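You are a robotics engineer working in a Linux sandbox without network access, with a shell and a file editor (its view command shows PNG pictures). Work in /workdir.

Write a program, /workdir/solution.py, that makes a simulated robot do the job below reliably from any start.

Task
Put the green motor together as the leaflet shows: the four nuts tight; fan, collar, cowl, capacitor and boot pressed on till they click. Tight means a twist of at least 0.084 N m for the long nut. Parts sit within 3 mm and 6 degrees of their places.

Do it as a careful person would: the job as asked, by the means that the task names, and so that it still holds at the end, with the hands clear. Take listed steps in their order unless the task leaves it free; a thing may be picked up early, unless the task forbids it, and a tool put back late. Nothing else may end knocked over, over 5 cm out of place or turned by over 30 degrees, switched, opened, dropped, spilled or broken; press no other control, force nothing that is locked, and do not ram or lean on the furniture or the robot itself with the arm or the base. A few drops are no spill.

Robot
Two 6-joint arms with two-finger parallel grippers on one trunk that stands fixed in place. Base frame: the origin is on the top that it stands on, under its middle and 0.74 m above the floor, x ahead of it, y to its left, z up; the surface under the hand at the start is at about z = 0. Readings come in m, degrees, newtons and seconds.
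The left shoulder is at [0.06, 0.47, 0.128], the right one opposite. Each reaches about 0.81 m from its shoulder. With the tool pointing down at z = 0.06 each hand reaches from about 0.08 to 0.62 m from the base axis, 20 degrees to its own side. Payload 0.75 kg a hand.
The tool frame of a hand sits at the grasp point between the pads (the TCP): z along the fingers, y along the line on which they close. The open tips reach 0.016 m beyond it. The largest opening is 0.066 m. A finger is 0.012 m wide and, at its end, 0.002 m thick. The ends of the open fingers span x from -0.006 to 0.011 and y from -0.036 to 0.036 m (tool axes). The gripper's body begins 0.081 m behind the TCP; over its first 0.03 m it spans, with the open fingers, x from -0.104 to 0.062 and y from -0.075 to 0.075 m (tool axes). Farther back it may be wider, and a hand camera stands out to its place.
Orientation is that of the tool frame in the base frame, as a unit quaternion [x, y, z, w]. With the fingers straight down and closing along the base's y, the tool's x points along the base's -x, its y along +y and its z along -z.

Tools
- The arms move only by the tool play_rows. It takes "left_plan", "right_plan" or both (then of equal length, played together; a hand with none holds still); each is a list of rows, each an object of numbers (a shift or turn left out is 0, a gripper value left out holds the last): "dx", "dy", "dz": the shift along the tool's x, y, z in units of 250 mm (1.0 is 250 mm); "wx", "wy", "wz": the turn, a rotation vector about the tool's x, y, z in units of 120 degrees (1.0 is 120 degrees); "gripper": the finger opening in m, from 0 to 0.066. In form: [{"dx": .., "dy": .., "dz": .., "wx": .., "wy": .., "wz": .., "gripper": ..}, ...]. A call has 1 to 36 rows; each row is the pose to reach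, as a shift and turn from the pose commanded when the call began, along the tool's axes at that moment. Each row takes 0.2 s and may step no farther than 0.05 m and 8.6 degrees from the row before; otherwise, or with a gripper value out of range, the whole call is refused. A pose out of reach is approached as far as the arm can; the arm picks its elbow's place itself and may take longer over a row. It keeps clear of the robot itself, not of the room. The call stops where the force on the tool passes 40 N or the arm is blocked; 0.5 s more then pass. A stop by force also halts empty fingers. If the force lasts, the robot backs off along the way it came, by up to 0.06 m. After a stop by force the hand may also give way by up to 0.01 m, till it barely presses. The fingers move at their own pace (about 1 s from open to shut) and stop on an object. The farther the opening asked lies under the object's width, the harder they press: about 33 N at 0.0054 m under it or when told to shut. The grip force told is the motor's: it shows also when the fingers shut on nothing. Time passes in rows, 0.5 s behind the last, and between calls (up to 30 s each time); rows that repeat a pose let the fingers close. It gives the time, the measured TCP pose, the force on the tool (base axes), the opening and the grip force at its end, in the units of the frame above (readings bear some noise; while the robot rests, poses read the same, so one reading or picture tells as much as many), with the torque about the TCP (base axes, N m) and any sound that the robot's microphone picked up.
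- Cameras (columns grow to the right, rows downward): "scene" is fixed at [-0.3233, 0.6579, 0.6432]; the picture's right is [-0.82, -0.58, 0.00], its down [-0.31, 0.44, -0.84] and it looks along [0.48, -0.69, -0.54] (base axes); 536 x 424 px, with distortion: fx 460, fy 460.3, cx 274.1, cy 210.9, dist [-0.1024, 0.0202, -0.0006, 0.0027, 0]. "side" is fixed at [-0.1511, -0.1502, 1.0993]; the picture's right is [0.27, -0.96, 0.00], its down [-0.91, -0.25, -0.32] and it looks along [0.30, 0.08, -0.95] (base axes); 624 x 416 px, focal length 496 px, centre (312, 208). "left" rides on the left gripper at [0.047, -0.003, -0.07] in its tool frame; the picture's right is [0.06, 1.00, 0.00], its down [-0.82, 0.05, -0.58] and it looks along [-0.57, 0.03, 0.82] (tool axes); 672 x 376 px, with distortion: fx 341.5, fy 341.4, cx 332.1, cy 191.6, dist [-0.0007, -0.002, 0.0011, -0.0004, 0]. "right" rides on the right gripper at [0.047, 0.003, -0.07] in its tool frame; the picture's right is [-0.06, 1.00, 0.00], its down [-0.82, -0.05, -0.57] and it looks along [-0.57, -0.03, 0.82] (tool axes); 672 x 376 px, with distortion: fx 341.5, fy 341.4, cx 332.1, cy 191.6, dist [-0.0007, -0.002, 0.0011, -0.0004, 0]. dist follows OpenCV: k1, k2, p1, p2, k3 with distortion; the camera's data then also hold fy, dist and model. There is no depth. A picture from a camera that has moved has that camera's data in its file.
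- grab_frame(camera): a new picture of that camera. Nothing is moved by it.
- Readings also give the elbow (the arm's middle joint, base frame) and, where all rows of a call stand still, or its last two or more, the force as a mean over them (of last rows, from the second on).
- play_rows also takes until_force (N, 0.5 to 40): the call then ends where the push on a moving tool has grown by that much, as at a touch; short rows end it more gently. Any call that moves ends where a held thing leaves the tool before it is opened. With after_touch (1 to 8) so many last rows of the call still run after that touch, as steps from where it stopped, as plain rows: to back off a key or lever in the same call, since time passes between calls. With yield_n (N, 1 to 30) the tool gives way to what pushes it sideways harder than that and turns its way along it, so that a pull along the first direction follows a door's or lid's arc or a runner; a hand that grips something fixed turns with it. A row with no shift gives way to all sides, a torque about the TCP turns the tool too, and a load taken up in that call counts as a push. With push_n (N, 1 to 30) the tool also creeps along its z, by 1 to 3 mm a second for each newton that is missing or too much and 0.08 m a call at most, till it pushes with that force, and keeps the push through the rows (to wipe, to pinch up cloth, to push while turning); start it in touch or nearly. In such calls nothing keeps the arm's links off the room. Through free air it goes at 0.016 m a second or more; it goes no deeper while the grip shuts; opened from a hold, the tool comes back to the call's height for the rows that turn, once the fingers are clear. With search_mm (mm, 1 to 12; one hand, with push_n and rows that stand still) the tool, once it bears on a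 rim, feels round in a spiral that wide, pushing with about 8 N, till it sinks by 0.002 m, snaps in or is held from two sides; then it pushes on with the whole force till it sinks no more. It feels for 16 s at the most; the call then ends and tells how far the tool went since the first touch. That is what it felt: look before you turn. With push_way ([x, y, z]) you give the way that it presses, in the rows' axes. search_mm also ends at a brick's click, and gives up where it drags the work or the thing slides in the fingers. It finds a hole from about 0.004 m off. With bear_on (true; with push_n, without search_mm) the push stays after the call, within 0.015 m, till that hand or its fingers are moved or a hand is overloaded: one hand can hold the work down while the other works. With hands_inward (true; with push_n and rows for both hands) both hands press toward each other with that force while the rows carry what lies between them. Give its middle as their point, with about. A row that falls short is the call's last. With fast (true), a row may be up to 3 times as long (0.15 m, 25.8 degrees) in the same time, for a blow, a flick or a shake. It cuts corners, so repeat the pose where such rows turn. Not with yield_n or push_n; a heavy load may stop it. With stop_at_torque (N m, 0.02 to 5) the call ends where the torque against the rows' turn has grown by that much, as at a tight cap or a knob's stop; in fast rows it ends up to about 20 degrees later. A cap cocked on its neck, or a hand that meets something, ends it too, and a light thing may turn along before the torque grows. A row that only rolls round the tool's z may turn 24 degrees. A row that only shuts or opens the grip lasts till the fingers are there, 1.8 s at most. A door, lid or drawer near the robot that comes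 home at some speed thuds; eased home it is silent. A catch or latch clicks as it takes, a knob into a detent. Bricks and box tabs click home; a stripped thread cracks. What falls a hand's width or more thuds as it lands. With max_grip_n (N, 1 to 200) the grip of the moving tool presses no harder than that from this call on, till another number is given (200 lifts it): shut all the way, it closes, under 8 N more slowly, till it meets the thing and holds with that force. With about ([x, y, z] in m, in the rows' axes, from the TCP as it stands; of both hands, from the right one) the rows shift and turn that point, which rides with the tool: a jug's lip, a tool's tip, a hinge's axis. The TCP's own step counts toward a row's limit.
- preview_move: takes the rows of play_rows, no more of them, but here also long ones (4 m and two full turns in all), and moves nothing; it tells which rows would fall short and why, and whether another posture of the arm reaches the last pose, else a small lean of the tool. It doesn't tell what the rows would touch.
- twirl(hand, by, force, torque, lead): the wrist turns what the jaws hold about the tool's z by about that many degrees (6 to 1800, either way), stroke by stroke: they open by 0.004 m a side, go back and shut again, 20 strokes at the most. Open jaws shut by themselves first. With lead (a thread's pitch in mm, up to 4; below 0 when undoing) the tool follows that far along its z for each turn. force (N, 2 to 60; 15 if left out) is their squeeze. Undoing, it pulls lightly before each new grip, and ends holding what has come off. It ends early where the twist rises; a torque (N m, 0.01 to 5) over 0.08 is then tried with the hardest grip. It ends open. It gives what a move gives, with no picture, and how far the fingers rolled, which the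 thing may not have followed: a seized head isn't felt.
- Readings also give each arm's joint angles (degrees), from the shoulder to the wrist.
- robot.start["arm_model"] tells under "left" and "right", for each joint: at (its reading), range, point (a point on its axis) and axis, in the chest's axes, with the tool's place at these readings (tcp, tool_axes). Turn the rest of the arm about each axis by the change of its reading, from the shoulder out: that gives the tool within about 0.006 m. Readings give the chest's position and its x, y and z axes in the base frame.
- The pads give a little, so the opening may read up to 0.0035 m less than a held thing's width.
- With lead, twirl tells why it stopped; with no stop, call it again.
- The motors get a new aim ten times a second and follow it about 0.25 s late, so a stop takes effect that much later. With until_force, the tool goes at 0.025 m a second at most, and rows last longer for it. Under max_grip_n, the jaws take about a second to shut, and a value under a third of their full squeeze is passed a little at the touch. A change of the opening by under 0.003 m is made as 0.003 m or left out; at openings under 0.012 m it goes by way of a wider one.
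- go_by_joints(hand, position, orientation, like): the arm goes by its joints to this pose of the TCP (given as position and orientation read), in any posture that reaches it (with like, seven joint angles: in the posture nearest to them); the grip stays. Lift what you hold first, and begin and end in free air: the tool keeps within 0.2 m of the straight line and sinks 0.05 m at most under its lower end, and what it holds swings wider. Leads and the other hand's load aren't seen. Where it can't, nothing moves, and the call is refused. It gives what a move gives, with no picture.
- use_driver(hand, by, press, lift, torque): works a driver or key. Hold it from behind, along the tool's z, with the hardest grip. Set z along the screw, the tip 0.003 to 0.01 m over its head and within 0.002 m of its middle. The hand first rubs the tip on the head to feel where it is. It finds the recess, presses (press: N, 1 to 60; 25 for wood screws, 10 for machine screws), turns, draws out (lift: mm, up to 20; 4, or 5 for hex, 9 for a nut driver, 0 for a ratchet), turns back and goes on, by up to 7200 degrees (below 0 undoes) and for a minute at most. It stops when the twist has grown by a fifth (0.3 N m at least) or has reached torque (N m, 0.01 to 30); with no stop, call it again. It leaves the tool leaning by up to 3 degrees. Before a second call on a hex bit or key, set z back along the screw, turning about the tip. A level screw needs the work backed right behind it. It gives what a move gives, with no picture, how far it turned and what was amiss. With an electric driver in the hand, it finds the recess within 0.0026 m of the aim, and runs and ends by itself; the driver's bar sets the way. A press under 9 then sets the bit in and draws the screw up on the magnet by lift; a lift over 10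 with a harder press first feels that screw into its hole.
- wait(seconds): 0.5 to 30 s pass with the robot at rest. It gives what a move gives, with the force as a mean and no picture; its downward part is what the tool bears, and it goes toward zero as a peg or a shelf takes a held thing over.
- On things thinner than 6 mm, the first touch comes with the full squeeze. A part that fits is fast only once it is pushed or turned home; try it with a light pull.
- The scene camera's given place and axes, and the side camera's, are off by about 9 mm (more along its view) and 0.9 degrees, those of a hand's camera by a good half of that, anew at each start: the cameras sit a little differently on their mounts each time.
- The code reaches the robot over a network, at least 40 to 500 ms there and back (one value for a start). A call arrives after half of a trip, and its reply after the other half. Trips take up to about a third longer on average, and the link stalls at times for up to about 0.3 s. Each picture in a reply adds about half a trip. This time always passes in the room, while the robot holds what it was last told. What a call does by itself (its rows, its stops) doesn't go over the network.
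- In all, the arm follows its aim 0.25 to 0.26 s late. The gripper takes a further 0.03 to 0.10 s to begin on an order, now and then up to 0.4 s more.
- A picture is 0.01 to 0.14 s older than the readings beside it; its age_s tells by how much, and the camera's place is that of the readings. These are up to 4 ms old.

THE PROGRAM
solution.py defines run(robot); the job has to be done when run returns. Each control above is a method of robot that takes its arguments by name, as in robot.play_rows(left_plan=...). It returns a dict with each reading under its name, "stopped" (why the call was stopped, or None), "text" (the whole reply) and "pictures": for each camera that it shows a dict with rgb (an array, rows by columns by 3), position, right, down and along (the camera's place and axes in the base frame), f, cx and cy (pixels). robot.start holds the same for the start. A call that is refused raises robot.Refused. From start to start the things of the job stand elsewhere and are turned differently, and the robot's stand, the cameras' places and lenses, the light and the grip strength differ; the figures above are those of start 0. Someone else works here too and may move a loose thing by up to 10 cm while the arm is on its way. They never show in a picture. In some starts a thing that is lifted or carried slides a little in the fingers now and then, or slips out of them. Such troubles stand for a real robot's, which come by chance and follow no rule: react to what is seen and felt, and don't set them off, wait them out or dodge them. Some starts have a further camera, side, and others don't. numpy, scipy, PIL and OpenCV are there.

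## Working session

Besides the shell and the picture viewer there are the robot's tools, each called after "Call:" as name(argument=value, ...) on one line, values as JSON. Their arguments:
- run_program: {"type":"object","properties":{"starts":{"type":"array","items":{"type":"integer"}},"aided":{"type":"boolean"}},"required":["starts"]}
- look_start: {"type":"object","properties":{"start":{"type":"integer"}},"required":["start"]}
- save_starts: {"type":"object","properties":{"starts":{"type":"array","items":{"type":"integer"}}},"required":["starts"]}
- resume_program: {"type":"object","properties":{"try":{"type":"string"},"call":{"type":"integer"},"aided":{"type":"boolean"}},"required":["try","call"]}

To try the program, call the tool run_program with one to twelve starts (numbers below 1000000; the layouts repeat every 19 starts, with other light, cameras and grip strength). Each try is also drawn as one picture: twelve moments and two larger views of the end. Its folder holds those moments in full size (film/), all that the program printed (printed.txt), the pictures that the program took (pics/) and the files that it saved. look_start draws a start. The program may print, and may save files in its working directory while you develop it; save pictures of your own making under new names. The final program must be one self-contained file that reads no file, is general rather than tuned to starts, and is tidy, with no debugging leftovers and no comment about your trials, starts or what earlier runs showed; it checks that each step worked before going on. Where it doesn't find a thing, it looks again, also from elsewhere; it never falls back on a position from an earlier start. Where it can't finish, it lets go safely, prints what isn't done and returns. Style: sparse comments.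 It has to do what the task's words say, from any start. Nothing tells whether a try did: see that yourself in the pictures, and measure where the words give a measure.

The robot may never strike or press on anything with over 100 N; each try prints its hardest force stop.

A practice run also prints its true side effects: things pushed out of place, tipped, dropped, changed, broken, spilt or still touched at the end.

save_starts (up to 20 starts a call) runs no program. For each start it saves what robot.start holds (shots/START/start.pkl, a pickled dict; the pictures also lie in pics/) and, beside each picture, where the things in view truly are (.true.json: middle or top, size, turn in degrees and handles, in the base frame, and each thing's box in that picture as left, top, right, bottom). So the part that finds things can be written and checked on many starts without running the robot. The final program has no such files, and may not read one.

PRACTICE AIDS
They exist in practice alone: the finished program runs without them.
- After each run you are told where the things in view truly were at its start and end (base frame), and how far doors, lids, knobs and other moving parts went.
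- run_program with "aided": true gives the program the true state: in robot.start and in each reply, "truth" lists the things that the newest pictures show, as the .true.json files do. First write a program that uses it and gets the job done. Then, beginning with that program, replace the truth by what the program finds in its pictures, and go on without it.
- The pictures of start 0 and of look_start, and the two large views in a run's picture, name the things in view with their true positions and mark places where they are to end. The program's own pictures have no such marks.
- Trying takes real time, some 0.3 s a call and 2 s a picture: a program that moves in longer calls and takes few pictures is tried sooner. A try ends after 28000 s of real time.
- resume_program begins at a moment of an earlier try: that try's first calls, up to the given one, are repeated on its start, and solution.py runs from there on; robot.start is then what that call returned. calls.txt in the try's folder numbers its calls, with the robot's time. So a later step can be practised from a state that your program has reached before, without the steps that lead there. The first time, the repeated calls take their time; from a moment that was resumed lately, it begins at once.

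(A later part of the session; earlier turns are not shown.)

```bash
cd /workdir; cat src/h_hand.py
```

```text
# ---------------------------------------------------------------- taking and putting down

TILTS = (0, 10, 20, -10, 30, -20, 40, -28)
HOVER = 45.0
SEAL_HELD = 19.35


def openings(kind):
    """Openings with which to come down on a thing: a roomy one and one for tight corners."""
    return min(kind.width + 16, OPEN), kind.width + 7


def grasp_at(kind, yaw, tilt):
    """The tool's pose in the frame of a thing that it grasps."""
    axes, sine = pointing(yaw, tilt), np.sin(np.radians(tilt))
    flat = kind.height < 20 and not kind.on_side
    tips = rz(yaw) @ ((10 if kind.wall else 4 * flat) * sine, kind.wall, kind.tips + 5.2 * abs(sine) * flat)
    return pose(tips + (kind.hold, 0, 0) - axes @ (kind.pad, 0, TIP), axes)


def righted(kind, grip):
    """The stance that lies a quarter turn nearer to upright, and a held part's pose as such."""
    grip = grip @ pose(axes=rz(180 * (kind.period == 180 and grip[2, 0] > 0))) @ kind.turned
    if kind.on_side:
        return kind.base, grip
    return kind.base.lying, grip @ pose(axes=rz(heading(grip[2]))) @ inverse(kind.base.lying.turned)


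def effort(arm, tools):
    """How awkward it is to pass through these poses; infinite if it cannot be done."""
    joints = []
    for tool in tools:
        joints.append(arm.reach(tool))
        if joints[-1] is None or abs(joints[-1][5] - joints[0][5]) > 180:
            return np.inf
    failed = sum(norm(tools[0] - other) < 25 and norm(step_between(tools[0], other)) < 25 for other in arm.failures)
    strain = lambda q: max(0, 50 - q[2], q[2] - 140) / 12 + max(0, 20 - q[4], q[4] - 110) / 5
    return 4 * failed + max(abs(q[5]) / 110 + abs(q[3]) / 40 + strain(q) for q in joints)


def easiest(arm, options, room, width, bound=np.inf, extra=lambda key: 0):
    """The effort and the key of the best among runs of poses, allowing for the room round them."""
    queue = sorted((effort(arm, tools) + extra(key), 0, key) for key, tools in options.items())
    while queue and queue[0][0] < bound:
        cost, checks, key = heapq.heappop(queue)
        if checks == 2:
            return cost, key
        gap = min(arm.leeway(options[key][0], width), 14.0) if checks else 14.0
        for tool in () if checks else options[key]:
            gap = room.clearance(tool, width, most=gap) if gap > 2 else gap
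        if gap > 2:
            heapq.heappush(queue, (cost + (14 - gap) / 3, checks + 1, key))
    return np.inf, None


class Hands(Bench):
    """Picks parts up and sets them down."""

    def grasp(self, arm, kind, place, tilt, room, bound=np.inf, yaws=None):
        """The effort and the tool's pose of the best grasp with this tilt."""
        skew = lambda yaw: abs(wrap(yaw - 30, 60)) / 7 * (kind is NUT)
        yaws = yaws or range(0, 360, 180 if kind.on_side else 10)
        tools = {yaw: place @ grasp_at(kind, yaw, tilt) for yaw in yaws if skew(yaw) < 3}
        options = {yaw: (tool, backed(tool, HOVER), shifted(tool, 35 * UP)) for yaw, tool in tools.items()}
        for extra, width in zip((0, 4), openings(kind)):
            cost, yaw = easiest(arm, options, room, width, bound - extra, skew)
            if yaw is not None:
                break
        return cost + extra, tools.get(yaw)

    def upending(self, kind, place, room, bound=np.inf):
        """The effort, arm and grasp that best take a fallen thing with the hand tilted far, a lying one from its top end."""
        best = (bound, None, None)
        for arm, tilt in itertools.product(self.arms, (44, 38, -35, -29) if kind.on_side else (44, -35)):
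            extra = (44 - abs(tilt)) / 6
            yaws = kind.on_side and range(180 * (tilt > 0), 180 * (tilt > 0) + 360, kind.period)
            cost, tool = self.grasp(arm, kind, place, tilt, room, best[0] - extra, yaws)
            if tool is not None:
                best = cost + extra, arm, tool
        return best

    def delivery(self, arm, kind, grip, stations, room, bound=np.inf, keyed=True):
        """The effort and the part's turn with which it best passes through these poses."""
        yaws = range(0, 360, kind.period if keyed and (kind is SHIELD or kind.on_side) else 10)
        options = {yaw: [place @ pose(axes=rz(yaw)) @ inverse(grip) for place in stations] for yaw in yaws}
        return easiest(arm, options, room, kind.width + 9, bound)

    def choose(self, thing, stations, tilts):
        """The effort, arm and grasp that best take a thing to its stations."""
        room, best = Room(self.world, [thing]), (np.inf, None, None)
        for tilt, arm in itertools.product(tilts, self.arms):
            cost = abs(tilt - 5) / 12
            taking, tool = self.grasp(arm, thing.kind, thing.pose, tilt, room, best[0] - cost)
            if tool is not None:
                cost += taking
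                cost += self.delivery(arm, thing.kind, inverse(tool) @ thing.pose, stations, room, best[0] - cost)[0]
                if cost < best[0]:
                    best = cost, arm, tool
        return best

    def free_spots(self, thing):
        """Upright poses on the bench with room round them, the roomiest first."""
        points = Room(self.world, [thing]).points[:, :2]
        spots = np.mgrid[-15:331:15.0, -360:361:15.0].reshape(2, -1).T
        gaps = np.minimum(cKDTree(points).query(spots)[0] - thing.kind.radius, 60)
        return [(gap, pose((*spot, 0))) for gap, spot in sorted(zip(gaps, spots.tolist()), reverse=True) if gap > 18]

    def approach(self, arm, thing, tool, width):
        """Takes the hand down to a pose at a thing, correcting by sight; gives that pose as it now stands."""
        kind, planned = thing.kind, thing.pose

        def goal():
            keyed, moved = kind is NUT or kind.on_side, step_between(planned, thing.pose)
            if thing.kind is not kind or norm(moved[:3]) > 12 or keyed and abs(moved[5]) > 35:
                raise Trouble("the %s is not as it had been" % kind.name)
            if keyed:
                return upright(thing.pose, thing.pose[2, 3]) @ inverse(planned) @ tool
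            return shifted(tool, (thing.pose - planned)[:3, 3])

        arm.failures.append(tool)
        self.travel(arm, backed(tool, HOVER), width and max(width, min(kind.width + 16, OPEN) * (thing.state == "loose")))
        for gap in (14 + kind.height - kind.tips if kind.height < 30 else 20, 0):
            view = self.look(arm)
            if thing not in view.fits and thing.state != "placed" and (gap or width):
                self.world.miss(thing)
                raise Trouble("the %s was not where it had been" % kind.name)
            if Room(self.world, [thing]).clearance(goal(), width) < 0:
                raise Trouble("something is in the way of the %s" % kind.name)
            if not gap and arm.width > width + 3:
                arm.open_to(width)
                arm.glide(backed(goal(), 4 + kind.height - kind.tips if kind.height < 30 else 12), 5.0)
                arm.settle(backed(goal(), norm((goal() - arm.tool)[:3, 3])), (PAD, 0, TIP), (0.8, 1.5, 1.5, 3))
            arm.glide(backed(goal(), gap), 5.0)
        return goal

    def clasp(self, arm, thing, tool):
        """Closes the fingers on a thing with the grasp that was planned for it."""
        kind, (wide, narrow) = thing.kind, openings(thing.kind)
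        width = wide if min(Room(self.world, [thing]).clearance(tool, wide), arm.leeway(tool, wide)) > 2 else narrow
        goal = self.approach(arm, thing, tool, width)
        within = (1.0 if kind.base is NUT else 1.4, 0.9 if kind.height < 20 else 2.0, 1.5, 3.0)
        arm.settle(goal(), (PAD, 0, TIP), within)
        self.look(arm, discover=False)
        arm.settle(goal(), (PAD, 0, TIP), 1.2 * np.array(within))
        grip = inverse(arm.tool) @ thing.pose
        if kind.base is SEAL:
            arm.pinch(SEAL_HELD)
            grip = inverse(arm.tool) @ thing.pose
        else:
            arm.open_to(0, kind.squeeze)
        note("closed", kind.name, arm.width, arm.reply[arm.side + "_finger_force"], grip[:3, 3])  # dev
        if not min(kind.width, kind.base.width) - 4.5 < arm.width < kind.width + 2.5 + 3 * bool(kind.wall):
            arm.open_to(width)
            if thing.state != "placed":
                self.world.miss(thing)
            raise Trouble("the fingers missed the %s" % kind.name)
        grip[1, 3] -= carry(grip, (kind.hold, 0, kind.tips))[1] + kind.wall
        if kind.base is NUT and arm.width < NUT.width + 0.3:
            grip = grip @ kind.turned
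            grip = grip @ pose(axes=rz(wrap(heading(grip[1]), 60))) @ inverse(kind.turned)
        arm.held, arm.seen, arm.gauge, arm.slipped, thing.state = thing, inverse(arm.mount) @ grip, kind.width, False, "held"

    def take(self, arm, thing, tool, lift=35 * UP):
        self.clasp(arm, thing, tool)
        arm.load = thing.kind.mass
        arm.glide(shifted(arm.tool, lift), 6.0, free=False)
        self.inspect(arm)
        arm.failures.pop()

    def stand_up(self, thing):
        """Turns a fallen part a quarter toward upright, after moving it to where there is room for that if need be.

        The rotor is lifted by its shaft till it hangs, and stays in the hand.
        """
        kind, onward = thing.kind, lambda spot, room, bound: self.upending(thing.kind, spot, room, bound)[0]
        _, arm, tool = self.upending(kind, thing.pose, Room(self.world, [thing]))
        if arm is None:
            if not self.relay(thing, onward) and not self.drag(thing):
                raise Trouble("the %s cannot be stood up" % kind.name)
            return
        note("stand up", kind.name, type(kind).__name__, arm.side, _, 180 - lean_of(tool), arm.chain.joints(tool))  # dev
        self.take(arm, thing, tool, thing.pose[:3, :3] @ (-60, 0, 160) if kind.base is ROTOR else 35 * UP)
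        thing.kind, grip = righted(kind, arm.grip)
        arm.seen = inverse(arm.mount) @ grip
        if kind.base is not ROTOR:
            self.set_down(arm, self.landing(thing, [(0, arm, grip)], onward)[1] if thing.kind.on_side else None)

    def inspect(self, arm):
        if not self.look(arm).gripped:
            arm.open_to(0, arm.held.kind.squeeze)
            raise Trouble("the %s is not in the fingers as it should be" % arm.held.kind.name)

    def let_go(self, arm):
        """Opens the fingers and books the part as standing on the bench under them."""
        thing, arm.held, arm.load = arm.held, None, 0.0
        place = upright(arm.tool @ arm.grip, ROTOR_IN_BLOCK * (thing.kind is ROTOR))
        self.world.put(thing, thing.kind, place, variances(2, 2, 0.1, 0.1, 0.1, 8))
        thing.missed, thing.fallen = arm.slipped, thing.fallen or arm.slipped
        arm.open_to(arm.gauge + 10)

    def rise(self, arm):
        """Takes a hand straight up out of wherever it has got to, or else back along its fingers."""
        room, tool = Room(self.world), arm.tool
        height = next((h for h in range(25, 150, 10) if room.clearance(shifted(tool, h * UP), arm.width, arm.burden) > 5), 35)
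        for goal in (shifted(tool, height * UP), backed(tool, HOVER + 20)):
            with suppress(Trouble):
                arm.glide(goal, 5.0, free=False)
                return arm.sync()

    def set_down(self, arm, given=None):
        """Stands the held part on a spot that is given or near, as level as the hand allows; the rotor in its block."""
        thing, room = arm.held, Room(self.world)
        merit = lambda option: option[0] - norm((option[1] - arm.tool)[:2, 3]) / 8
        spots = [given] * (given is not None) + [s for _, s in sorted(self.free_spots(thing), key=merit, reverse=True)[:120:4]]
        if thing.kind is ROTOR:
            spots = [shifted(self.world.of(BLOCK)[0].pose, ROTOR_IN_BLOCK * UP)]

        def grip():
            axis = np.cross(arm.grip[:3, 2], -UP)
            return pose(arm.grip[:3, 3], turn(unit(axis) * min(lean, 180 - lean_of(arm.grip))) @ arm.grip[:3, :3])

        def tool(height):
            place = spot @ pose(axes=rz(yaw)) @ inverse(grip())
            return shifted(place, (spot[2, 3] + height - carry(place @ arm.grip, thing.kind.cloud)[:, 2].min()) * UP)

        for lean, spot in itertools.product((0, 6, 12, 18, 25, 35, 90), spots):
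            yaw = self.delivery(arm, thing.kind, grip(), [shifted(spot, h * UP) for h in (0, 30)], room, keyed=spot is given)[1]
            if yaw is not None and room.route(arm, tool(30), arm.width):
                break
        else:
            raise Trouble("the %s cannot be set down" % thing.kind.name)
        note("set down", lean, spot[:2, 3], 180 - lean_of(tool(0)), arm.chain.joints(tool(0)))  # dev
        self.travel(arm, tool(30))
        self.look(arm)
        if thing.kind is ROTOR:
            arm.settle(tool(26), arm.grip[:3, 3], (0.7, 2, 1.5, 8))
        arm.glide(tool(4), 6.0)
        arm.glide(tool(-1), 2.0, free=False)
        self.let_go(arm)
        arm.glide(shifted(backed(arm.tool, 25), 15 * UP))
        self.look(arm)

    def landing(self, thing, ways, onward):
        """Picks one of these ways (effort, arm, grip) and the free spot from which a thing then goes on most easily."""
        kind, room, best = thing.kind, Room(self.world, [thing]), (np.inf, None, None)
        spots = [spot for spot in self.free_spots(thing) if abs(spot[1][1, 3]) < 200 and ways]
        for (gap, spot), yaw in itertools.product(spots[:40:3] + spots[40::7], range(0, kind.period, 60) if kind.on_side else [0]):
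            spot = spot @ pose(axes=rz(yaw))
            bound = best[0] - ways[0][0] - (60 - gap) / 20
            further = onward(spot, room, bound)
            for way in ways * bool(further < bound):
                cost, arm, grip = way
                cost += further + (60 - gap) / 20
                cost += self.delivery(arm, kind, grip, [spot, shifted(spot, 30 * UP)], room, best[0] - cost)[0]
                if cost < best[0]:
                    best = cost, way, spot
        return best[1:]

    def relay(self, thing, onward):
        """Moves a thing to a spot from which it can go on; tells whether there was a way."""
        room = Room(self.world, [thing])
        grasps = [(*self.grasp(arm, thing.kind, thing.pose, tilt, room), arm) for arm in self.arms for tilt in TILTS]
        ways = [(cost, arm, inverse(tool) @ thing.pose) for cost, tool, arm in grasps if tool is not None]
        way, spot = self.landing(thing, sorted(ways, key=lambda way: way[0])[:3], onward)
        if way:
            _, arm, grip = way
            note("relay", _, arm.side, 180 - lean_of(grip), spot[:2, 3])  # dev
            self.take(arm, thing, thing.pose @ inverse(grip))
            self.set_down(arm, spot)
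        return bool(way)

    def drag(self, thing, bound=np.inf):
        """Draws a flat thing out of a corner with the shut fingers on top of it; tells whether there was a way."""
        kind, room, best = thing.kind, Room(self.world, [thing]), (bound,)
        heights = room.points[:, 2] - thing.pose[2, 3]
        low, high = (cKDTree(room.points[(heights > 0.8) & (heights < level), :2]) for level in (kind.height + 3, 200))
        moves = []
        for way, length in itertools.product(range(0, 360, 15), (25, 40, 55)):
            track = thing.pose[:2, 3] + around(np.linspace(0, length, 8), [way] * 8)[:, :2]
            gaps = low.query(track)[0] - kind.radius
            if gaps.min() > min(gaps[0], 3) - 0.7 and gaps[-1] > 6:
                moves.append((high.query(track[-1])[0] - length / 10, way, length))
        for _, way, length in sorted(moves, reverse=True)[:8]:
            move = around(length, way)
            onward = min(self.grasp(arm, kind, shifted(thing.pose, move), tilt, room, 9)[0] for arm in self.arms for tilt in TILTS)
            tools = {}
            for yaw, tilt in itertools.product(range(0, 360, 10), (20, -20, 30, -28, 40)):
                axes = pointing(yaw, tilt)
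                corner = axes @ (PAD + 4 * np.sign(tilt), 0, TIP)
                tools[yaw, tilt] = pose(thing.pose[:3, 3] + (kind.height + 3) * UP - corner, axes)
            options = {key: (tool, backed(tool, HOVER), shifted(tool, move - 6 * UP)) for key, tool in tools.items()}
            for arm in self.arms:
                cost, key = easiest(arm, options, room, 0)
                if cost + min(onward, 20) < best[0]:
                    best = cost + min(onward, 20), arm, tools[key], move
        if best[0] == bound or kind.height > 25:
            return False
        cost, arm, tool, move = best
        note("drag", cost, arm.side, 180 - lean_of(tool), move)  # dev
        tool = self.approach(arm, thing, tool, 0)()
        arm.settle(tool, (PAD, 0, TIP), (1.5, 1.5, 3, 5))
        arm.plunge((PAD, 0, TIP), 8)
        arm.glide(shifted(tool, move - 8 * UP), 3.0, start=shifted(tool, -8 * UP), free=False)
        place = shifted(thing.pose, move)
        self.world.put(thing, kind, upright(place, self.world.ground(place[:3, 3])))
        self.rise(arm)
        arm.open_to(OPEN / 2)
        self.look(arm)
        return True
```

```bash
cd /workdir; cat src/i_job.py
```

```text
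# ---------------------------------------------------------------- the job

STROKE = 119.0
ATTEMPTS = 10


class Step:
    """One part's way in, by the heights of its foot.

    At each gate it has to pass a rim; a part that clicks comes to rest lead above its home till it is pressed.
    """

    def __init__(self, kind, guide, home, gates, lead=0.0, covers=(), angle=0):
        self.kind, self.guide, self.home, self.gates = kind, guide, home, gates
        self.rest, self.covers, self.angle = home + lead, covers, angle
        self.thing, self.tight, self.done = None, False, False


def steps():
    return [Step(ROTOR, "housing", ROTOR_HOME, (66.0,)),
            Step(SLINGER, "shaft", 105.5, (SHAFT_TOP,)),
            Step(BEARING, "shaft", 113.5, (SHAFT_TOP,)),
            Step(SHIELD, "shaft", RIM_TOP, (SHAFT_TOP - 18.2, STUD_TOP), covers=(SLINGER, BEARING)),
            *(Step(NUT, "stud", 114.8, (STUD_TOP,), angle=angle) for angle in (45, 225, 135, 315)),
            Step(SEAL, "shaft", 129.5, (SHAFT_TOP,)),
            Step(SPACER, "shaft", 137.5, (SHAFT_TOP,)),
            Step(FAN, "shaft", 146.6, (SHAFT_TOP,), 1.5),
            Step(COLLAR, "shaft", 168.5, (SHAFT_TOP,), 1.5),
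            Step(COWL, "housing", 114.6, (152.0, 119.3), 2.2, covers=(ROTOR, SEAL, SPACER, FAN, COLLAR)),
            Step(CAPACITOR, "cup", CUP_FLOOR, (CUP_TOP,), 5.5),
            Step(BOOT, "capacitor", CUP_FLOOR + 44.8, (CUP_FLOOR + 56,), 1.5)]


class Job(Hands):
    def __init__(self, robot):
        super().__init__(robot)
        self.steps = steps()
        self.troubles = (Trouble, robot.Refused, ValueError)

    def base(self, step):
        """The thing that guides a step's part."""
        guides = {"shaft": self.world.of(ROTOR), "cup": [self.cup], "capacitor": self.world.of(CAPACITOR)}
        return guides.get(step.guide, [self.housing])[0]

    def station_of(self, step, level):
        """The part's pose when its foot is at this level on its way in."""
        base = self.housing if step.kind is SHIELD and level < STUD_TOP + 10 else self.base(step)
        foot = {ROTOR: ROTOR_HOME, CAPACITOR: CUP_FLOOR}.get(base.kind, 0.0)
        offset = around(STUD_RADIUS if step.guide == "stud" else 0, step.angle, level - foot)
        return pose(carry(base.pose, offset), self.housing.pose[:3, :3])

    def above(self, step):
        return {ROTOR: STUD_TOP + 10, SHIELD: SHAFT_TOP + 10, COWL: SHAFT_TOP + 10}.get(step.kind, step.gates[0] + 16)

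    def stations(self, step):
        stations = [self.station_of(step, level) for level in (step.home + 4, step.gates[0], self.above(step))]
        return stations + [stations[0] @ pose(axes=rz(-STROKE * k / 4)) for k in range(1, 5) if step.kind is NUT]

    def fetch(self, step):
        """Gets the step's part into a hand that can put it in."""
        kind, tilts = step.kind, (0,) if step.kind is NUT else TILTS

        def onward(spot, room, bound):
            return min((cost + self.grasp(arm, kind, spot, tilt, room, bound - cost)[0] for cost, tilt, arm in ways), default=np.inf)

        for _ in range(10):
            for arm in self.arms:
                if arm.held:
                    return arm
            if all(t.missed for t in self.world.of(kind, "loose")):
                self.seek([kind])
            things = sorted((t for t in self.world.of(kind, "loose") if not t.missed), key=lambda t: abs(t.pose[1, 3]))
            if not things:
                raise Trouble("the %s was not found" % kind.name)
            things = [t for t in things if t.glimpse is None] or things
            if things[0].glimpse is not None:
                self.confirm(things[0])
                continue
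            if things[0].kind is not kind:
                self.stand_up(things[0])
                continue
            things = [t for t in things if t.kind is kind]
            cost, arm, tool, thing = min(((*self.choose(t, self.stations(step), tilts), t) for t in things), key=lambda plan: plan[0])
            if cost < np.inf:
                if cost > 14 and self.drag(thing, cost):
                    continue
                note("plan", kind.name, arm.side, cost, thing.pose[:3, 3], "tilt", 180 - lean_of(tool), arm.chain.joints(tool))  # dev
                self.take(arm, thing, tool)
                return arm
            room = Room(self.world)
            ways = sorted(((self.delivery(arm, kind, inverse(grasp_at(kind, 30, tilt)), self.stations(step), room)[0], tilt, arm)
                           for arm in self.arms for tilt in tilts[:3]), key=lambda way: way[0])[:3]
            ways = [way for way in ways if way[0] < np.inf]
            if not any(self.relay(thing, onward) for thing in things) and not self.drag(things[0]):
                break
        raise Trouble("the %s is out of reach" % kind.name)

    def vantage(self, arm, step, tool):
        """A pose with a free straight way to this one, from which the held part does not hide where it is to go."""
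        room, level = Room(self.world), min(step.gates[0] + 30 * (step.kind is ROTOR), SHAFT_TOP)
        level = SHAFT_TOP if step.kind in (SHIELD, COWL) else level
        mouth = carry(self.station_of(step, level), around({"stud": 3, "cup": 17, "capacitor": 15}.get(step.guide, 5), range(0, 360, 30)))
        ahead, best = unit(-tool[:3, 0] * [1, 1, 0]), (-1, tool)
        for offsets in (range(0, 22, 7), range(-10, -81, -10)):
            for by in offsets:
                moved = shifted(tool, by * ahead)
                if arm.reach(moved) is None or room.clearance(moved, arm.width, arm.burden) < 5:
                    break
                seen = carry(inverse(moved @ arm.mount), mouth)
                shown = (~screened([(fingers(round(arm.width)), inverse(arm.mount)), (arm.held.kind.solids, arm.seen)], seen)
                         & (np.abs(seen[:, 1] / seen[:, 2]) < 0.5)).mean() - abs(by) / 250
                if shown > best[0]:
                    best = shown, moved
        return best[1]

    def line_up(self, arm, step):
        """Brings the held part over its place; gives the turn with which it is to go in."""
        kind = step.kind
        for _ in range(3):
            grip = arm.grip
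            cost, yaw = self.delivery(arm, kind, grip, self.stations(step), Room(self.world))
            if yaw is None:
                raise Trouble("the %s cannot be brought to its place" % kind.name)
            tool = self.station_of(step, self.above(step)) @ pose(axes=rz(yaw)) @ inverse(grip)
            note("deliver", cost, yaw, arm.chain.joints(tool))  # dev
            self.travel(arm, self.vantage(arm, step, tool))
            self.inspect(arm)
            if norm(step_between(grip, arm.grip)) < 5:
                break
        return yaw

    def insert(self, arm, step):
        """Threads the held part on and takes it down to where it rests."""
        kind, yaw = step.kind, self.line_up(arm, step)
        tool = lambda level: self.station_of(step, level) @ pose(axes=rz(yaw)) @ inverse(arm.grip)
        foot = lambda: self.level(arm.tool @ arm.grip)
        arm.glide(tool(self.above(step)))
        self.left.clicks = self.right.clicks = 0
        for gate in step.gates:
            first, through = gate == step.gates[0], max(gate - 2.4, step.rest + 0.8)
            within = (0.5 if first and kind is not ROTOR else 0.9, 1.6, 1.2, 0.4 if kind is SHIELD else 5.0)
            for _ in range(4):
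                arm.glide(tool(gate + 9), 6.0, free=first)
                self.look(arm, discover=False)
                arm.glide(tool(gate + 4.5), 2.5, free=first)
                contact = carry(arm.grip, {ROTOR: 33, SHIELD: 18.2 * first}.get(kind, 0) * UP)
                arm.settle(tool(gate), contact, within, 4.0)
                self.look(arm, discover=False)
                arm.settle(tool(gate), contact, 1.1 * np.array(within), 4.0)
                note_truth(kind)  # dev
                checkpoint(self, "gate " + kind.name)  # dev
                arm.plunge(contact, foot() - gate + 6)
                note("gate", gate, "foot", foot(), "off", carry(arm.tool, contact) - carry(tool(foot()), contact), arm.force)  # dev
                for radius in (0.5, 0.75, 1.0):
                    if foot() > through:
                        arm.wiggle(radius)
                        note("wiggled", foot(), carry(arm.tool, contact) - carry(tool(foot()), contact), arm.force)  # dev
                self.look(arm, discover=False)
                note_truth(kind)  # dev
                if foot() < through + 0.3:
                    break
            else:
                raise Trouble("the %s does not go in" % kind.name)
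        step.thing = arm.held
        if kind is NUT:
            self.screw(arm, step)
        else:
            if foot() > step.rest + 8:
                arm.glide(tool(step.rest + 5), 5.0, free=False)
                note("near", foot(), arm.force)  # dev
            arm.plunge(arm.grip[:3, 3], foot() - step.rest + 3.5)
            note("seat", foot(), arm.force)  # dev
        self.release(arm, step)
        self.rise(arm)

    def level(self, place):
        return carry(inverse(self.housing.pose), place[:3, 3])[2]

    def fast(self, step):
        """Whether a part has been drawn tight or has clicked, if it is one that has to."""
        return step.tight if step.kind is NUT else step.rest == step.home or self.left.clicks + self.right.clicks > 0

    def book(self, step, level, yaw):
        """Notes that the step's part sits on its guide."""
        thing, place = step.thing, self.station_of(step, level)
        thing.pose, thing.state, thing.missed = place @ pose(axes=rz(yaw - heading(place[:, 0]))), "placed", False
        self.world.filter.reset(thing, variances(0.4, 0.4, 1.0, 0.5, 0.5, 2.0), self.base(step))

    def release(self, arm, step):
        place = arm.tool @ arm.grip
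        self.let_go(arm)
        level = step.home if self.fast(step) else self.level(place) if step.kind is NUT else step.rest
        self.book(step, level, heading(place[:, 0]))

    def check(self, step):
        """Looks for the part along its way in; gives the height of its foot."""
        thing, kind, world = step.thing, step.kind, self.world
        arm = min(self.arms, key=lambda arm: norm(arm.tool[:3, 3] - thing.middle))
        here = [self.look(arm)] if norm(arm.tool[:3, 3] - thing.middle) < 110 + kind.height else []
        for view in itertools.chain(here, self.watch(carry(thing.pose, min(kind.height, 90) * UP))):
            fit, booked = view.fits.get(thing), (self.level(thing.pose), heading(thing.pose[:, 0]))
            if not (fit and fit.score > 0.7 and fit.paint > 0.4):
                trials = []
                for level, yaw in itertools.product(np.arange(step.home, step.gates[0] + 3, 4), range(0, 1 + 45 * (kind is NUT), 15)):
                    self.book(step, level, booked[1] + yaw)
                    cocked = level > step.gates[0] - 8
                    trial = world.match(view, thing, variances(cocked, cocked, 2, [1 + 10 * cocked] * 2, 5))
                    trials.append((trial.score * (trial.paint > 0.4) * (trial.count > 20), view.camera @ trial.place))
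                score, place = max(trials, key=lambda trial: trial[0])
                note("along", kind.name, score, self.level(place), fit and fit.score, booked[0])  # dev
                better = score > (fit.score + 0.08 if fit and fit.paint > 0.4 else 0.6)
                self.book(step, *((self.level(place) + lean_of(place) // 6, heading(place[:, 0])) if better else booked))
                if not (better or fit and fit.paint > 0.4):
                    continue
            note("checked", kind.name, fit and fit.score, fit and fit.paint, step_between(self.station_of(step, step.home), thing.pose))  # dev
            note_truth(kind)  # dev
            return self.level(thing.pose)
        thing.last, thing.state, thing.missed, step.thing = thing.middle, "lost", True, None
        raise Trouble("the %s is not on its place" % kind.name)

    def press(self, step):
        """Presses a part home with the fingertips, which straddle the shaft."""
        checkpoint(self, "press " + step.kind.name)  # dev
        thing, kind, tip = step.thing, step.kind, np.array([PAD, 0, TIP])
        fork, top = max(kind.width / 2 + 3.5, 12.2), carry(thing.pose, (kind.height + 5) * UP)
        tools = {yaw: pose(top - pointing(yaw, 0) @ tip, pointing(yaw, 0)) for yaw in range(0, 360, 10)}
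        options, room = {yaw: (tool, backed(tool, HOVER)) for yaw, tool in tools.items()}, Room(self.world, [thing])
        _, yaw, arm = min(((*easiest(arm, options, room, fork + 10), arm) for arm in self.arms),
                          key=lambda way: way[0] + norm(way[2].tool[:3, 3] - top) / 100)
        if yaw is None:
            raise Trouble("the %s cannot be pressed" % kind.name)
        goal = self.approach(arm, thing, tools[yaw], fork + 10)
        for slack in (1.0, 1.1):
            arm.settle(shifted(goal(), -5 * UP), tip, slack * np.array((0.5 + (kind.width > 25), 1.8, 1.5, 8)), 4.5)
            if slack == 1:
                self.look(arm, discover=False)
        arm.open_to(fork)
        arm.failures.pop()
        if self.level(thing.pose) > step.rest + 4:
            arm.glide(shifted(goal(), (step.rest - self.level(thing.pose)) * UP), 2.5, start=goal(), free=False)
        arm.plunge(tip, self.level(arm.tool) - TIP - kind.height - step.rest + 3)
        note("touch", self.level(arm.tool) - TIP - kind.height, arm.width, carry(arm.tool, tip) - carry(goal(), tip), arm.force)  # dev
        for force in (14, 20, 25, 29, 33, 36, 39, 46):
            clicked = self.fast(step)
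            done = arm.push(tip, force)
            note("push", force, self.level(arm.tool) - TIP - kind.height, carry(arm.tool, tip) - carry(goal(), tip), arm.force)  # dev
            if clicked or self.fast(step) and force > 30 or not done:
                break
        if done:
            arm.push(tip, 0)
        arm.glide(shifted(arm.tool, 6 * UP), 2.0, free=False)
        arm.open_to(fork + 20)
        self.book(step, step.home if self.fast(step) else step.rest, heading(thing.pose[:, 0]))
        self.rise(arm)

    def rescrew(self, step):
        """Takes a nut that is on its stud anew and screws it on."""
        thing, room = step.thing, Room(self.world, [step.thing])
        tools = {yaw: thing.pose @ grasp_at(NUT, yaw, 0) for yaw in range(30, 390, 60)}
        options = {yaw: [backed(tool, HOVER)] + [thing.pose @ pose(axes=rz(-STROKE * k / 4)) @ grasp_at(NUT, yaw, 0) for k in range(5)]
                   for yaw, tool in tools.items()}
        _, yaw, arm = min(((*easiest(arm, options, room, NUT.width + 9), arm) for arm in self.arms), key=lambda way: way[0])
        if yaw is None:
            raise Trouble("the nut cannot be taken on its stud")
        self.clasp(arm, thing, tools[yaw])
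        arm.failures.pop()
        self.screw(arm, step)
        self.release(arm, step)
        self.rise(arm)

    def screw(self, arm, step):
        """Runs a nut down its stud stroke by stroke and draws it tight."""
        checkpoint(self, "screw")  # dev
        foot = lambda: self.level(arm.tool @ arm.grip)
        start, level = arm.command[5], foot()
        for stroke in range(26):
            free = arm.send(arm.rolls(STROKE), stop_at_torque=0.06)
            note("stroke", stroke, free, foot(), arm.width, arm.reply[arm.side + "_torque"][2], arm.force)  # dev
            if not free and self.tighten(arm):
                step.tight = True
                return
            level = max(level - STROKE / 360, step.home)
            back = [arm.command] + arm.rolls((start - arm.command[5]) * arm.chain.sign)
            rest = back[-1].copy()
            if stroke == 0 or not free:
                rest[:5] = (arm.q - arm.lag(arm.q, 0.5 * np.eye(6)[1]))[:5]
            rest[1] += 0.1 * np.clip(foot() - level, 0, 2)
            arm.send(back + [rest] * 2, [NUT.width + 7] * (len(back) + 1) + [NUT.width - 4])
            if arm.width < NUT.width - 3:
                raise Trouble("the nut has left the fingers")
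        raise Trouble("the nut does not get tight")

    def tighten(self, arm):
        """Turns on slowly; tells whether the nut has stood up to a firm twist."""
        arm.open_to(0)
        twists = [0.0]
        for _ in range(12):
            arm.send(arm.rolls(1.5 if twists[-1] > 0.12 else 4))
            twists.append(arm.reply[arm.side + "_torque"][2])
            note("tighten", twists[-1], arm.q[5], arm.width)  # dev
            if min(twists[-2:]) > 0.17:
                arm.send(arm.rolls(-1))
                return True
        return False

    def recover(self, step):
        """Gets the hands empty and clear after a trouble."""
        for arm in self.arms:
            thing = arm.held
            if thing and arm.slipped and norm((arm.tool @ arm.grip - self.station_of(step, step.home))[:2, 3]) < 12:
                step.thing = thing
            if thing and thing is step.thing:
                self.release(arm, step)
            elif thing and arm.slipped:
                self.let_go(arm)
            if thing or Room(self.world).clearance(arm.tool, arm.width) < 12 or arm.tool[2, 3] < 50:
                self.rise(arm)
                self.look(arm)
            if arm.held:
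                self.set_down(arm)
            with suppress(Trouble):
                self.park(arm)

    def advance(self, step):
        """Takes a step on from wherever it stands, till it is seen to be done."""
        if not step.thing:
            self.insert(self.fetch(step), step)
        for tried in range(4):
            high = self.check(step) - step.home > (3.0 if tried or step.rest > step.home else 2.0)
            if self.fast(step) and not high:
                for kind in step.covers:
                    self.world.of(kind)[0].state = "covered"
                step.done = True
                return
            if step.kind is NUT:
                step.tight = False
                self.rescrew(step)
            else:
                self.press(step)
        raise Trouble("the %s does not go home" % step.kind.name)

    def work(self):
        if not self.cup:
            self.survey()
            note_world(self)  # dev
        for step in self.steps:
            step.done |= step.kind.name in OPTS.get("skip", "")  # dev
            for attempt in itertools.count(1):
                try:
                    if attempt > 1:
                        self.recover(step)
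                    if not step.done:
                        checkpoint(self, step.kind.name)  # dev
                        self.advance(step)
                    break
                except self.troubles as trouble:
                    note("TROUBLE", trouble, "" if isinstance(trouble, Trouble) else traceback.format_exc())  # dev
                    if "not found" in str(trouble) and DEV.get("lost") is step: raise  # dev
                    if "not found" in str(trouble): DEV["lost"] = step  # dev
                    if attempt == ATTEMPTS:
                        raise

    def finish(self):
        """Lets go of everything, takes the hands away and tells what is left."""
        left = [step for step in self.steps if not step.done]
        if left and self.cup:
            with suppress(*self.troubles):
                self.recover(left[0])
        for arm in self.arms:
            with suppress(*self.troubles):
                self.park(arm)
        print("Not done: " + ", ".join(step.kind.name for step in left) if left else "The motor is put together.")


def run(robot):
    job = Job(robot)
    try:
        job.work()
    except job.troubles as trouble:
        print("Stopped:", trouble)
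    job.finish()
```

```bash
cd /workdir; cat dev/lg.sh; bash dev/lg.sh 030_start62 490 560 "" 200 | head -120
```

```text
#!/bin/bash
# lg.sh RUN FROM TO [exclude regex]
awk -v a=$2 -v b=$3 '{ if (match($0,/^\[[0-9]+/)) n=substr($0,2,RLENGTH-1)+0; if (n>=a && n<=b) print }' /workdir/runs/$1/log.txt | grep -vE "${4:-route|thing |arm }" | sed -E 's/^\[([0-9]+) [0-9]+s\]/\1/; s/ +/ /g; s/\[ /[/g; s/ \]/]/g; s/np.float64//g' | cut -c1-${5:-190}
491 view 491 right ousing 0.88/0.1/0.0 | t seal 0.82/1.0/1.0 | spacer 0.78/1.0/1.0
493 leeway right [-27.19 -89.48 18.02] 19.97 every row is in reach
494 leeway right [-26.34 -87.28 20.25] 39.97 every row is in reach
495 leeway right [-29.03 -90.06 17.33] 27.97 every row is in reach
495 plan dust seal right 8.5 [-24.55 -82.58 -0.] tilt 27.97 [114.21 11.91 124.3 -42.87 34.87 -91.04]
496 leeway right [-29.03 -90.06 17.33] 27.97 every row is in reach
498 view 498 right t seal 0.70/1.0/1.0 | spacer 0.81/1.0/1.0
500 view 500 right t seal 0.84/1.0/1.0 | spacer 0.79/1.0/1.0
501 settle 0 [0.12 0.09 -0.64 0.23 -0.01 -0.11]
502 view 502 right t seal 0.84/1.0/1.0 | spacer 0.84/1.0/1.0
502 settle 0 [0.35 0.01 -0.6 0.21 -0.05 -0.11]
503 probe 15.4 25.4
505 pinch 19.15 19.1 0.6
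507 pinch 19.33 19.6 0.7
507 closed dust seal 19.6 0.7 [-2.46 1.76 19.15]
509 feel dust seal 0.5 0.81 1.0 [0.83 1.49 -1.67 0.26 0.14 -0.19]
509 view 509 right spacer 0.79/1.0/1.0
509 deliver 3.19 120 [67.74 26.66 58.7 26.13 104.21 72.8]
512 feel dust seal 0.5 0.85 0.98 [-0.08 -0.04 -0.55 -0.27 0.37 -0.14]
512 view 512 right shield 0.71/0.4/0.9 | block 0.85/0.7/0.9 | fan 0.90/0.4/1.0 | cup 0.82/0.3/0.0 | acitor 0.89/0.6/1.0 | nut 0.68/0.9/1.0 | nut 0.75/0.9/1.0 | boot 0.93/1.0/1.0 | spacer 0.79/1.0/0.2
515 feel dust seal 0.5 0.83 0.98 [-0.05 -0.03 -0.27 -0.13 0.21 -0.09]
515 view 515 right shield 0.75/0.5/1.0 | block 0.96/0.8/1.0 | fan 0.91/0.7/0.9 | cup 0.82/0.6/0.0 | acitor 0.93/1.0/1.0 | nut 0.72/1.0/1.0 | nut 0.78/0.9/1.0 | boot 0.94/1.0/1.0 | spacer 0.80/1.0/0.3
516 settle 0 [-1.41 -1.39 -1.83 0.61 -0.09 0.36]
517 settle 1 [-0.36 -0.35 0.75 0.16 -0.28 -0.3]
518 feel dust seal 0.5 0.82 0.99 [-0.04 0.06 -0.43 0.38 0.09 -0.2]
518 view 518 right rotor 0.93/0.3/0.0 | shield 0.75/0.5/0.8 | block 0.87/0.8/1.0 | fan 0.90/0.7/1.0 | cup 0.80/0.6/0.0 | acitor 0.92/1.0/1.0 | nut 0.78/1.0/1.0 | nut 0.76/0.9/1.0 | boot 0.93/1.0/1.0 |
518 settle 0 [-0.02 -0.11 1.05 0.45 -0.57 -0.15]
518 truth black dust seal [140, -19, 189] z [0.185, 0.193] yaw 37.0 tilt 1 
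518 ===== gate dust seal cpu 175 real 3023
519 gate 179.0 foot 173.5 off [0.22 0.39 -0.39] [0. -3.2 0.6]
520 feel dust seal 0.5 0.81 0.97 [-0.03 -0.02 0.6 -0.69 0.2 0.13]
520 view 520 right shield 0.79/0.5/0.9 | block 0.87/0.8/0.9 | fan 0.95/0.7/0.8 | cup 0.79/0.5/0.0 | acitor 0.94/1.0/1.0 | nut 0.73/1.0/1.0 | nut 0.79/0.9/1.0 | boot 0.97/1.0/1.0 | spacer 0.80/1.0/0.2
520 truth black dust seal [140, -18, 182] z [0.177, 0.186] yaw 36.0 tilt 1 
521 near 135.86 [1.7 2.6 0.6]
522 seat 127.21 [-0.5 -0.7 0.1]
526 view 526 right rotor 0.96/0.3/0.0 | shield 0.71/0.5/0.9 | block 0.86/0.8/0.9 | fan 0.85/0.6/0.7 | cup 0.84/0.5/0.0 | acitor 0.92/0.9/1.0 | t seal 0.16/0.6/0.1 X0 | nut 0.76/1.0/1.0 | nut 0.74/0.9/
526 along dust seal 0.0 120.18 None 129.81
529 view 529 right shield 0.69/0.7/0.9 | block 0.96/0.5/0.9 | fan 0.85/0.8/0.8 | acitor 0.94/0.5/1.0 | cup 0.71/0.7/0.0 | nut 0.77/1.0/1.0 | nut 0.79/0.9/1.0 | t seal 0.22/0.5/0.4 X0 | boot 0.96/1.0/1
529 along dust seal 0.56 178.28 None 130.09
531 view 531 right shield 0.69/0.7/0.9 | block 0.95/0.7/1.0 | cup 0.77/0.3/0.0 | nut 0.86/0.9/1.0 | t seal 0.23/0.5/0.3 X0 | nut 0.86/0.9/1.0 | nut 0.87/0.9/1.0 | nut 0.85/0.9/1.0
531 along dust seal 0.0 126.74 None 130.38
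533 view 533 right ousing 0.46/0.2/0.0 X0 | shield 0.74/0.8/0.8 | block 0.94/0.5/1.0 | fan 0.90/0.7/0.9 | cup 0.68/1.0/0.0 | acitor 0.97/0.6/0.0 | nut 0.86/0.9/1.0 | t seal 0.25/0.5/0.3 X0 | nut 0.77/
533 along dust seal 0.0 126.5 None 130.67
533 TROUBLE the dust seal is not on its place 
534 ===== dust seal cpu 186 real 3140
534 seek ['dust seal'] left [194.67 94.19 215.] 1015.51
536 view 536 left ousing 0.73/0.3/0.0 | shield 0.67/0.4/1.0 | block 0.97/0.4/1.0 | acitor 0.85/0.5/0.0 | nut 0.72/0.9/1.0 | nut 0.77/0.9/1.0
536 seek ['dust seal'] right [79.73 -199.69 215.] 801.79
539 view 539 right ousing 0.78/0.2/0.0 | shield 0.73/0.2/1.0 s8 | fan 0.87/0.9/0.9 | cup 0.75/1.0/0.0 | boot 0.97/1.0/1.0 | collar 0.68/1.0/0.8 | spacer 0.84/1.0/0.2
539 seek ['dust seal'] left [22.15 268.08 215.] 685.85
541 view 541 left ousing 0.80/0.3/0.0
541 seek ['dust seal'] right [170.35 -154.04 215.] 508.36
543 view 543 right ousing 0.67/0.2/0.0 | shield 0.68/0.5/1.0 | fan 0.92/1.0/0.9 | block 0.96/0.6/1.0 | acitor 0.94/0.4/1.0 | cup 0.77/1.0/0.0 | nut 0.79/0.9/1.0 | nut 0.85/0.9/1.0 | spacer 0.84/1.0/0.
543 seek ['dust seal'] left [127.74 277.37 215.] 358.58
545 view 545 left block 0.86/0.7/1.0
545 seek ['dust seal'] left [92.49 71.57 215.] 312.08
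548 view 548 left ousing 0.62/0.3/0.0 | shield 0.65/0.8/0.9 | block 0.68/0.5/1.0 | cup 0.63/0.3/0.0 | acitor 0.96/0.4/0.0 | nut 0.80/0.9/1.0 | nut 0.76/0.5/1.0 | nut 0.76/0.9/1.0 | boot 0.96/1.0/1.0 |
548 seek ['dust seal'] right [103.38 -337.21 215.] 302.83
550 view 550 right ousing 0.82/0.3/0.0 | cowl 0.75/0.8/1.0 | fan 0.89/1.0/1.0 | acitor 0.89/1.0/1.0 | cup 0.77/1.0/0.0 | boot 0.89/1.0/1.0 | collar 0.73/0.8/0.8
550 seek ['dust seal'] left [97.86 6.74 215.] 215.14
553 view 553 left ousing 0.68/0.3/0.0 s16 | shield 0.69/0.7/0.9 X40 | block 0.93/0.8/1.0 s27 | cup 0.29/0.5/0.0 X0 | nut 0.88/0.9/1.0 s17 | nut 0.80/0.5/1.0 s11 | nut 0.71/0.9/1.0 | nut 0.78/0.9/1.0 |
553 seek ['dust seal'] right [301.1 -354.53 215.] 210.48
555 view 555 right cowl 0.76/0.3/1.0 | fan 0.83/0.3/0.8
555 seek ['dust seal'] left [10.55 204.3 215.] 186.65
557 view 557 left ousing 0.92/0.2/0.0
557 seek ['dust seal'] right [-2.23 -138.67 215.] 141.98
560 view 560 right ousing 0.61/0.2/0.0 | collar 0.79/1.0/0.9 | spacer 0.84/1.0/0.9
560 seek ['dust seal'] left [264.24 296.45 215.] 166.06
```

```bash
cd /workdir; bash dev/lg.sh 030_start72 625 680 "" 220 | head -80; grep -n "SPACER\|spacer" runs/030_start72/log.txt | head -30
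```

```text
626 view 626 left 
626 seek ['spacer'] left [218.03 32.72 215.] 50.64
628 view 628 left ousing 0.82/0.3/0.0 | shield 0.78/0.5/1.0 | block 0.98/0.6/1.0 | fan 0.84/0.9/0.9 | acitor 0.93/1.0/1.0 | nut 0.80/0.9/1.0 | t seal 0.78/0.7/1.0 | nut 0.77/0.9/1.0
628 seek ['spacer'] left [-0.27 342.8 215.] 41.81
630 view 630 left 
630 seek ['spacer'] right [-78.23 -165.67 215.] 41.31
633 view 633 right 
633 seek ['spacer'] left [196.77 445.37 215.] 37.85
635 view 635 left 
635 seek ['spacer'] right [155.7 -215.56 215.] 31.45
637 view 637 right ousing 0.81/0.3/0.0 | shield 0.79/0.3/1.0 | cowl 0.80/0.5/1.0 | fan 0.90/1.0/0.3 | acitor 0.86/1.0/1.0 | cup 0.87/0.7/0.0 | boot 0.95/1.0/1.0 | nut 0.86/0.9/1.0
637 TROUBLE the spacer was not found 
639 ===== spacer cpu 238 real 3552
639 seek ['spacer'] left [106.82 338.22 215.] 374.47
641 view 641 left block 0.92/1.0/1.0
641 seek ['spacer'] right [75.26 -329.8 215.] 319.01
643 view 643 right ousing 0.90/0.4/0.0 | cowl 0.90/0.4/1.0 | fan 0.90/0.5/0.5 | cup 0.81/1.0/0.0 | boot 0.95/0.9/1.0 | collar 0.75/1.0/0.9
643 seek ['spacer'] left [12.37 203.85 215.] 267.77
645 view 645 left 
645 seek ['spacer'] right [15.25 -203.38 215.] 225.71
647 view 647 right 
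647 seek ['spacer'] left [266.09 296.19 215.] 182.62
649 view 649 left 
649 seek ['spacer'] right [254.28 -194.86 215.] 175.48
651 view 651 right ousing 0.78/0.1/0.0 | shield 0.77/0.1/0.0 | cowl 0.81/0.4/1.0 | fan 0.93/0.8/0.4 | acitor 0.90/1.0/1.0 | nut 0.75/0.9/1.0 | boot 0.97/1.0/1.0
651 seek ['spacer'] left [151.54 216.01 215.] 108.77
653 view 653 left block 0.90/0.7/1.0
653 seek ['spacer'] right [15.3 -203.4 215.] 78.28
655 view 655 right ousing 0.85/0.2/0.0 | cup 0.77/0.9/0.0
655 seek ['spacer'] left [214.06 248.55 215.] 70.77
657 view 657 left block 0.97/0.8/1.0
657 seek ['spacer'] left [34.9 331.88 215.] 64.09
659 view 659 left 
659 seek ['spacer'] right [247.97 -382.68 215.] 60.64
661 view 661 right cowl 0.86/0.8/1.0 | boot 0.98/1.0/1.0
661 seek ['spacer'] right [221.33 -32.4 215.] 49.95
663 view 663 right shield 0.86/0.4/1.0 | block 0.97/1.0/0.2 | t seal 0.92/0.4/1.0 | nut 0.78/0.9/1.0 | nut 0.86/0.9/1.0
663 seek ['spacer'] right [-79.25 -165.67 215.] 46.15
665 view 665 right 
665 seek ['spacer'] left [196.97 445.4 215.] 38.53
667 view 667 left 
667 seek ['spacer'] right [4.15 -139.37 215.] 32.35
669 view 669 right ousing 0.80/0.4/0.0 | shield 0.77/0.5/1.0 | block 0.94/0.6/1.0 | fan 0.90/0.8/0.9 | cup 0.81/0.7/0.0 | nut 0.95/0.9/1.0 | nut 0.90/0.4/1.0 | collar 0.73/1.0/1.0
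669 seek ['spacer'] right [180.66 -301.39 215.] 25.49
671 view 671 right ousing 0.86/0.4/0.0 | shield 0.81/0.3/1.0 | cowl 0.85/0.3/1.0 | fan 0.94/1.0/0.4 | acitor 0.90/0.6/1.0 | cup 0.79/1.0/0.0 | nut 0.84/0.9/1.0 | collar 0.89/1.0/0.3 s9
671 TROUBLE the spacer was not found 
673 END cpu 288 real 3823
45:[26 56s] seek ['spacer', 'nut'] left [ 70.68 329.9  215.  ] 324.86
50:[28 89s] seek ['spacer'] right [  37.96 -331.27  215.  ] 256.01
54:[30 98s] seek ['spacer'] left [ 11.66 204.56 215.  ] 217.2
57:[32 105s] seek ['spacer'] left [265.4  297.09 215.  ] 166.03
60:[34 116s] seek ['spacer'] right [ -23.63 -284.78  215.  ] 143.9
62:[36 121s] found spacer Kind [  -9.35 -273.01    0.  ] 0.0 0.82 1.0
75:[36 121s]   thing spacer loose  [  -9.38 -273.24   -0.  ] yaw 0.0 lean 0.0 [1.96 1.33 0.1 ]
487:[413 850s] view 413 right ousing 0.57/0.4/0.0 | cowl 0.89/0.4/1.0 | fan 0.92/0.5/0.4 | cup 0.85/1.0/0.0 | boot 0.95/0.8/1.0 | collar 0.78/1.0/1.0 | t seal 0.95/1.0/0.7 | spacer 0.73/0.8/0.3
705:[602 1175s] ===== spacer cpu 190 real 3191
707:[604 1183s] dismissed spacer [  -8.09 -272.9     4.  ]
708:[604 1183s] view 604 right collar 0.85/1.0/1.0 | spacer 0.59/1.0/0.2 X0
709:[604 1183s] seek ['spacer'] left [106.83 338.13 215.  ] 374.07
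712:[606 1189s] seek ['spacer'] right [  27.91 -266.94  215.  ] 339.95
715:[608 1198s] seek ['spacer'] left [ 12.23 203.76 215.  ] 265.06
718:[610 1206s] seek ['spacer'] right [  38.77 -331.    215.  ] 198.85
721:[612 1211s] seek ['spacer'] left [266.07 296.15 215.  ] 183.24
724:[614 1220s] seek ['spacer'] right [ 254.91 -194.43  215.  ] 172.82
727:[616 1226s] seek ['spacer'] left [151.6  215.97 215.  ] 109.87
730:[618 1234s] seek ['spacer'] right [  16.02 -203.14  215.  ] 98.92
733:[620 1243s] seek ['spacer'] left [214.1  248.51 215.  ] 71.22
736:[622 1252s] seek ['spacer'] right [ 248.73 -382.39  215.  ] 67.45
739:[624 1261s] seek ['spacer'] left [  0.82 139.77 215.  ] 65.4
742:[626 1271s] seek ['spacer'] left [218.03  32.72 215.  ] 50.64
745:[628 1280s] seek ['spacer'] left [ -0.27 342.8  215.  ] 41.81
748:[630 1287s] seek ['spacer'] right [ -78.23 -165.67  215.  ] 41.31
751:[633 1301s] seek ['spacer'] left [196.77 445.37 215.  ] 37.85
754:[635 1311s] seek ['spacer'] right [ 155.7  -215.56  215.  ] 31.45
757:[637 1321s] TROUBLE the spacer was not found 
760:[639 1328s] ===== spacer cpu 238 real 3552
761:[639 1328s] seek ['spacer'] left [106.82 338.22 215.  ] 374.47
```

```bash
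cd /workdir; ls runs/030_start72/o | tr '\n' ' ' | tail -c 400; echo; cat dev/mont.py; python dev/mont.py v/a.png 2 1 0 runs/030_start72/o/{036,604,606,610}.jpg; python dev/mont.py v/b.png 2 1 0 runs/030_start62/o/{518,520,526,529,531,533}.jpg
```

```text
502.jpg 504.jpg 507.jpg 509.jpg 512.jpg 516.jpg 518.jpg 563.jpg 565.jpg 567.jpg 569.jpg 586.jpg 588.jpg 591.jpg 594.jpg 596.jpg 602.jpg 604.jpg 606.jpg 608.jpg 610.jpg 612.jpg 614.jpg 616.jpg 618.jpg 620.jpg 622.jpg 624.jpg 626.jpg 628.jpg 630.jpg 633.jpg 635.jpg 637.jpg 641.jpg 643.jpg 645.jpg 647.jpg 649.jpg 651.jpg 653.jpg 655.jpg 657.jpg 659.jpg 661.jpg 663.jpg 665.jpg 667.jpg 669.jpg 671.jpg 
import sys,cv2,numpy as np,os
# mont.py out cols scale rot files...
out,cols,sc,rot=sys.argv[1],int(sys.argv[2]),float(sys.argv[3]),int(sys.argv[4])
ims=[]
for f in sys.argv[5:]:
    im=cv2.imread(f)
    if rot: im=im[::-1,::-1]
    im=cv2.resize(im,None,fx=sc,fy=sc,interpolation=cv2.INTER_CUBIC if sc>1 else cv2.INTER_AREA)
    cv2.putText(im,os.path.basename(f)[:-4],(4,14),0,0.5,(0,255,255),1); ims.append(im)
h=max(i.shape[0] for i in ims); w=max(i.shape[1] for i in ims)
ims=[cv2.copyMakeBorder(i,0,h-i.shape[0],0,w-i.shape[1],0) for i in ims]
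while len(ims)%cols: ims.append(np.zeros_like(ims[0]))
cv2.imwrite(out,np.vstack([np.hstack(ims[i:i+cols]) for i in range(0,len(ims),cols)]))
```

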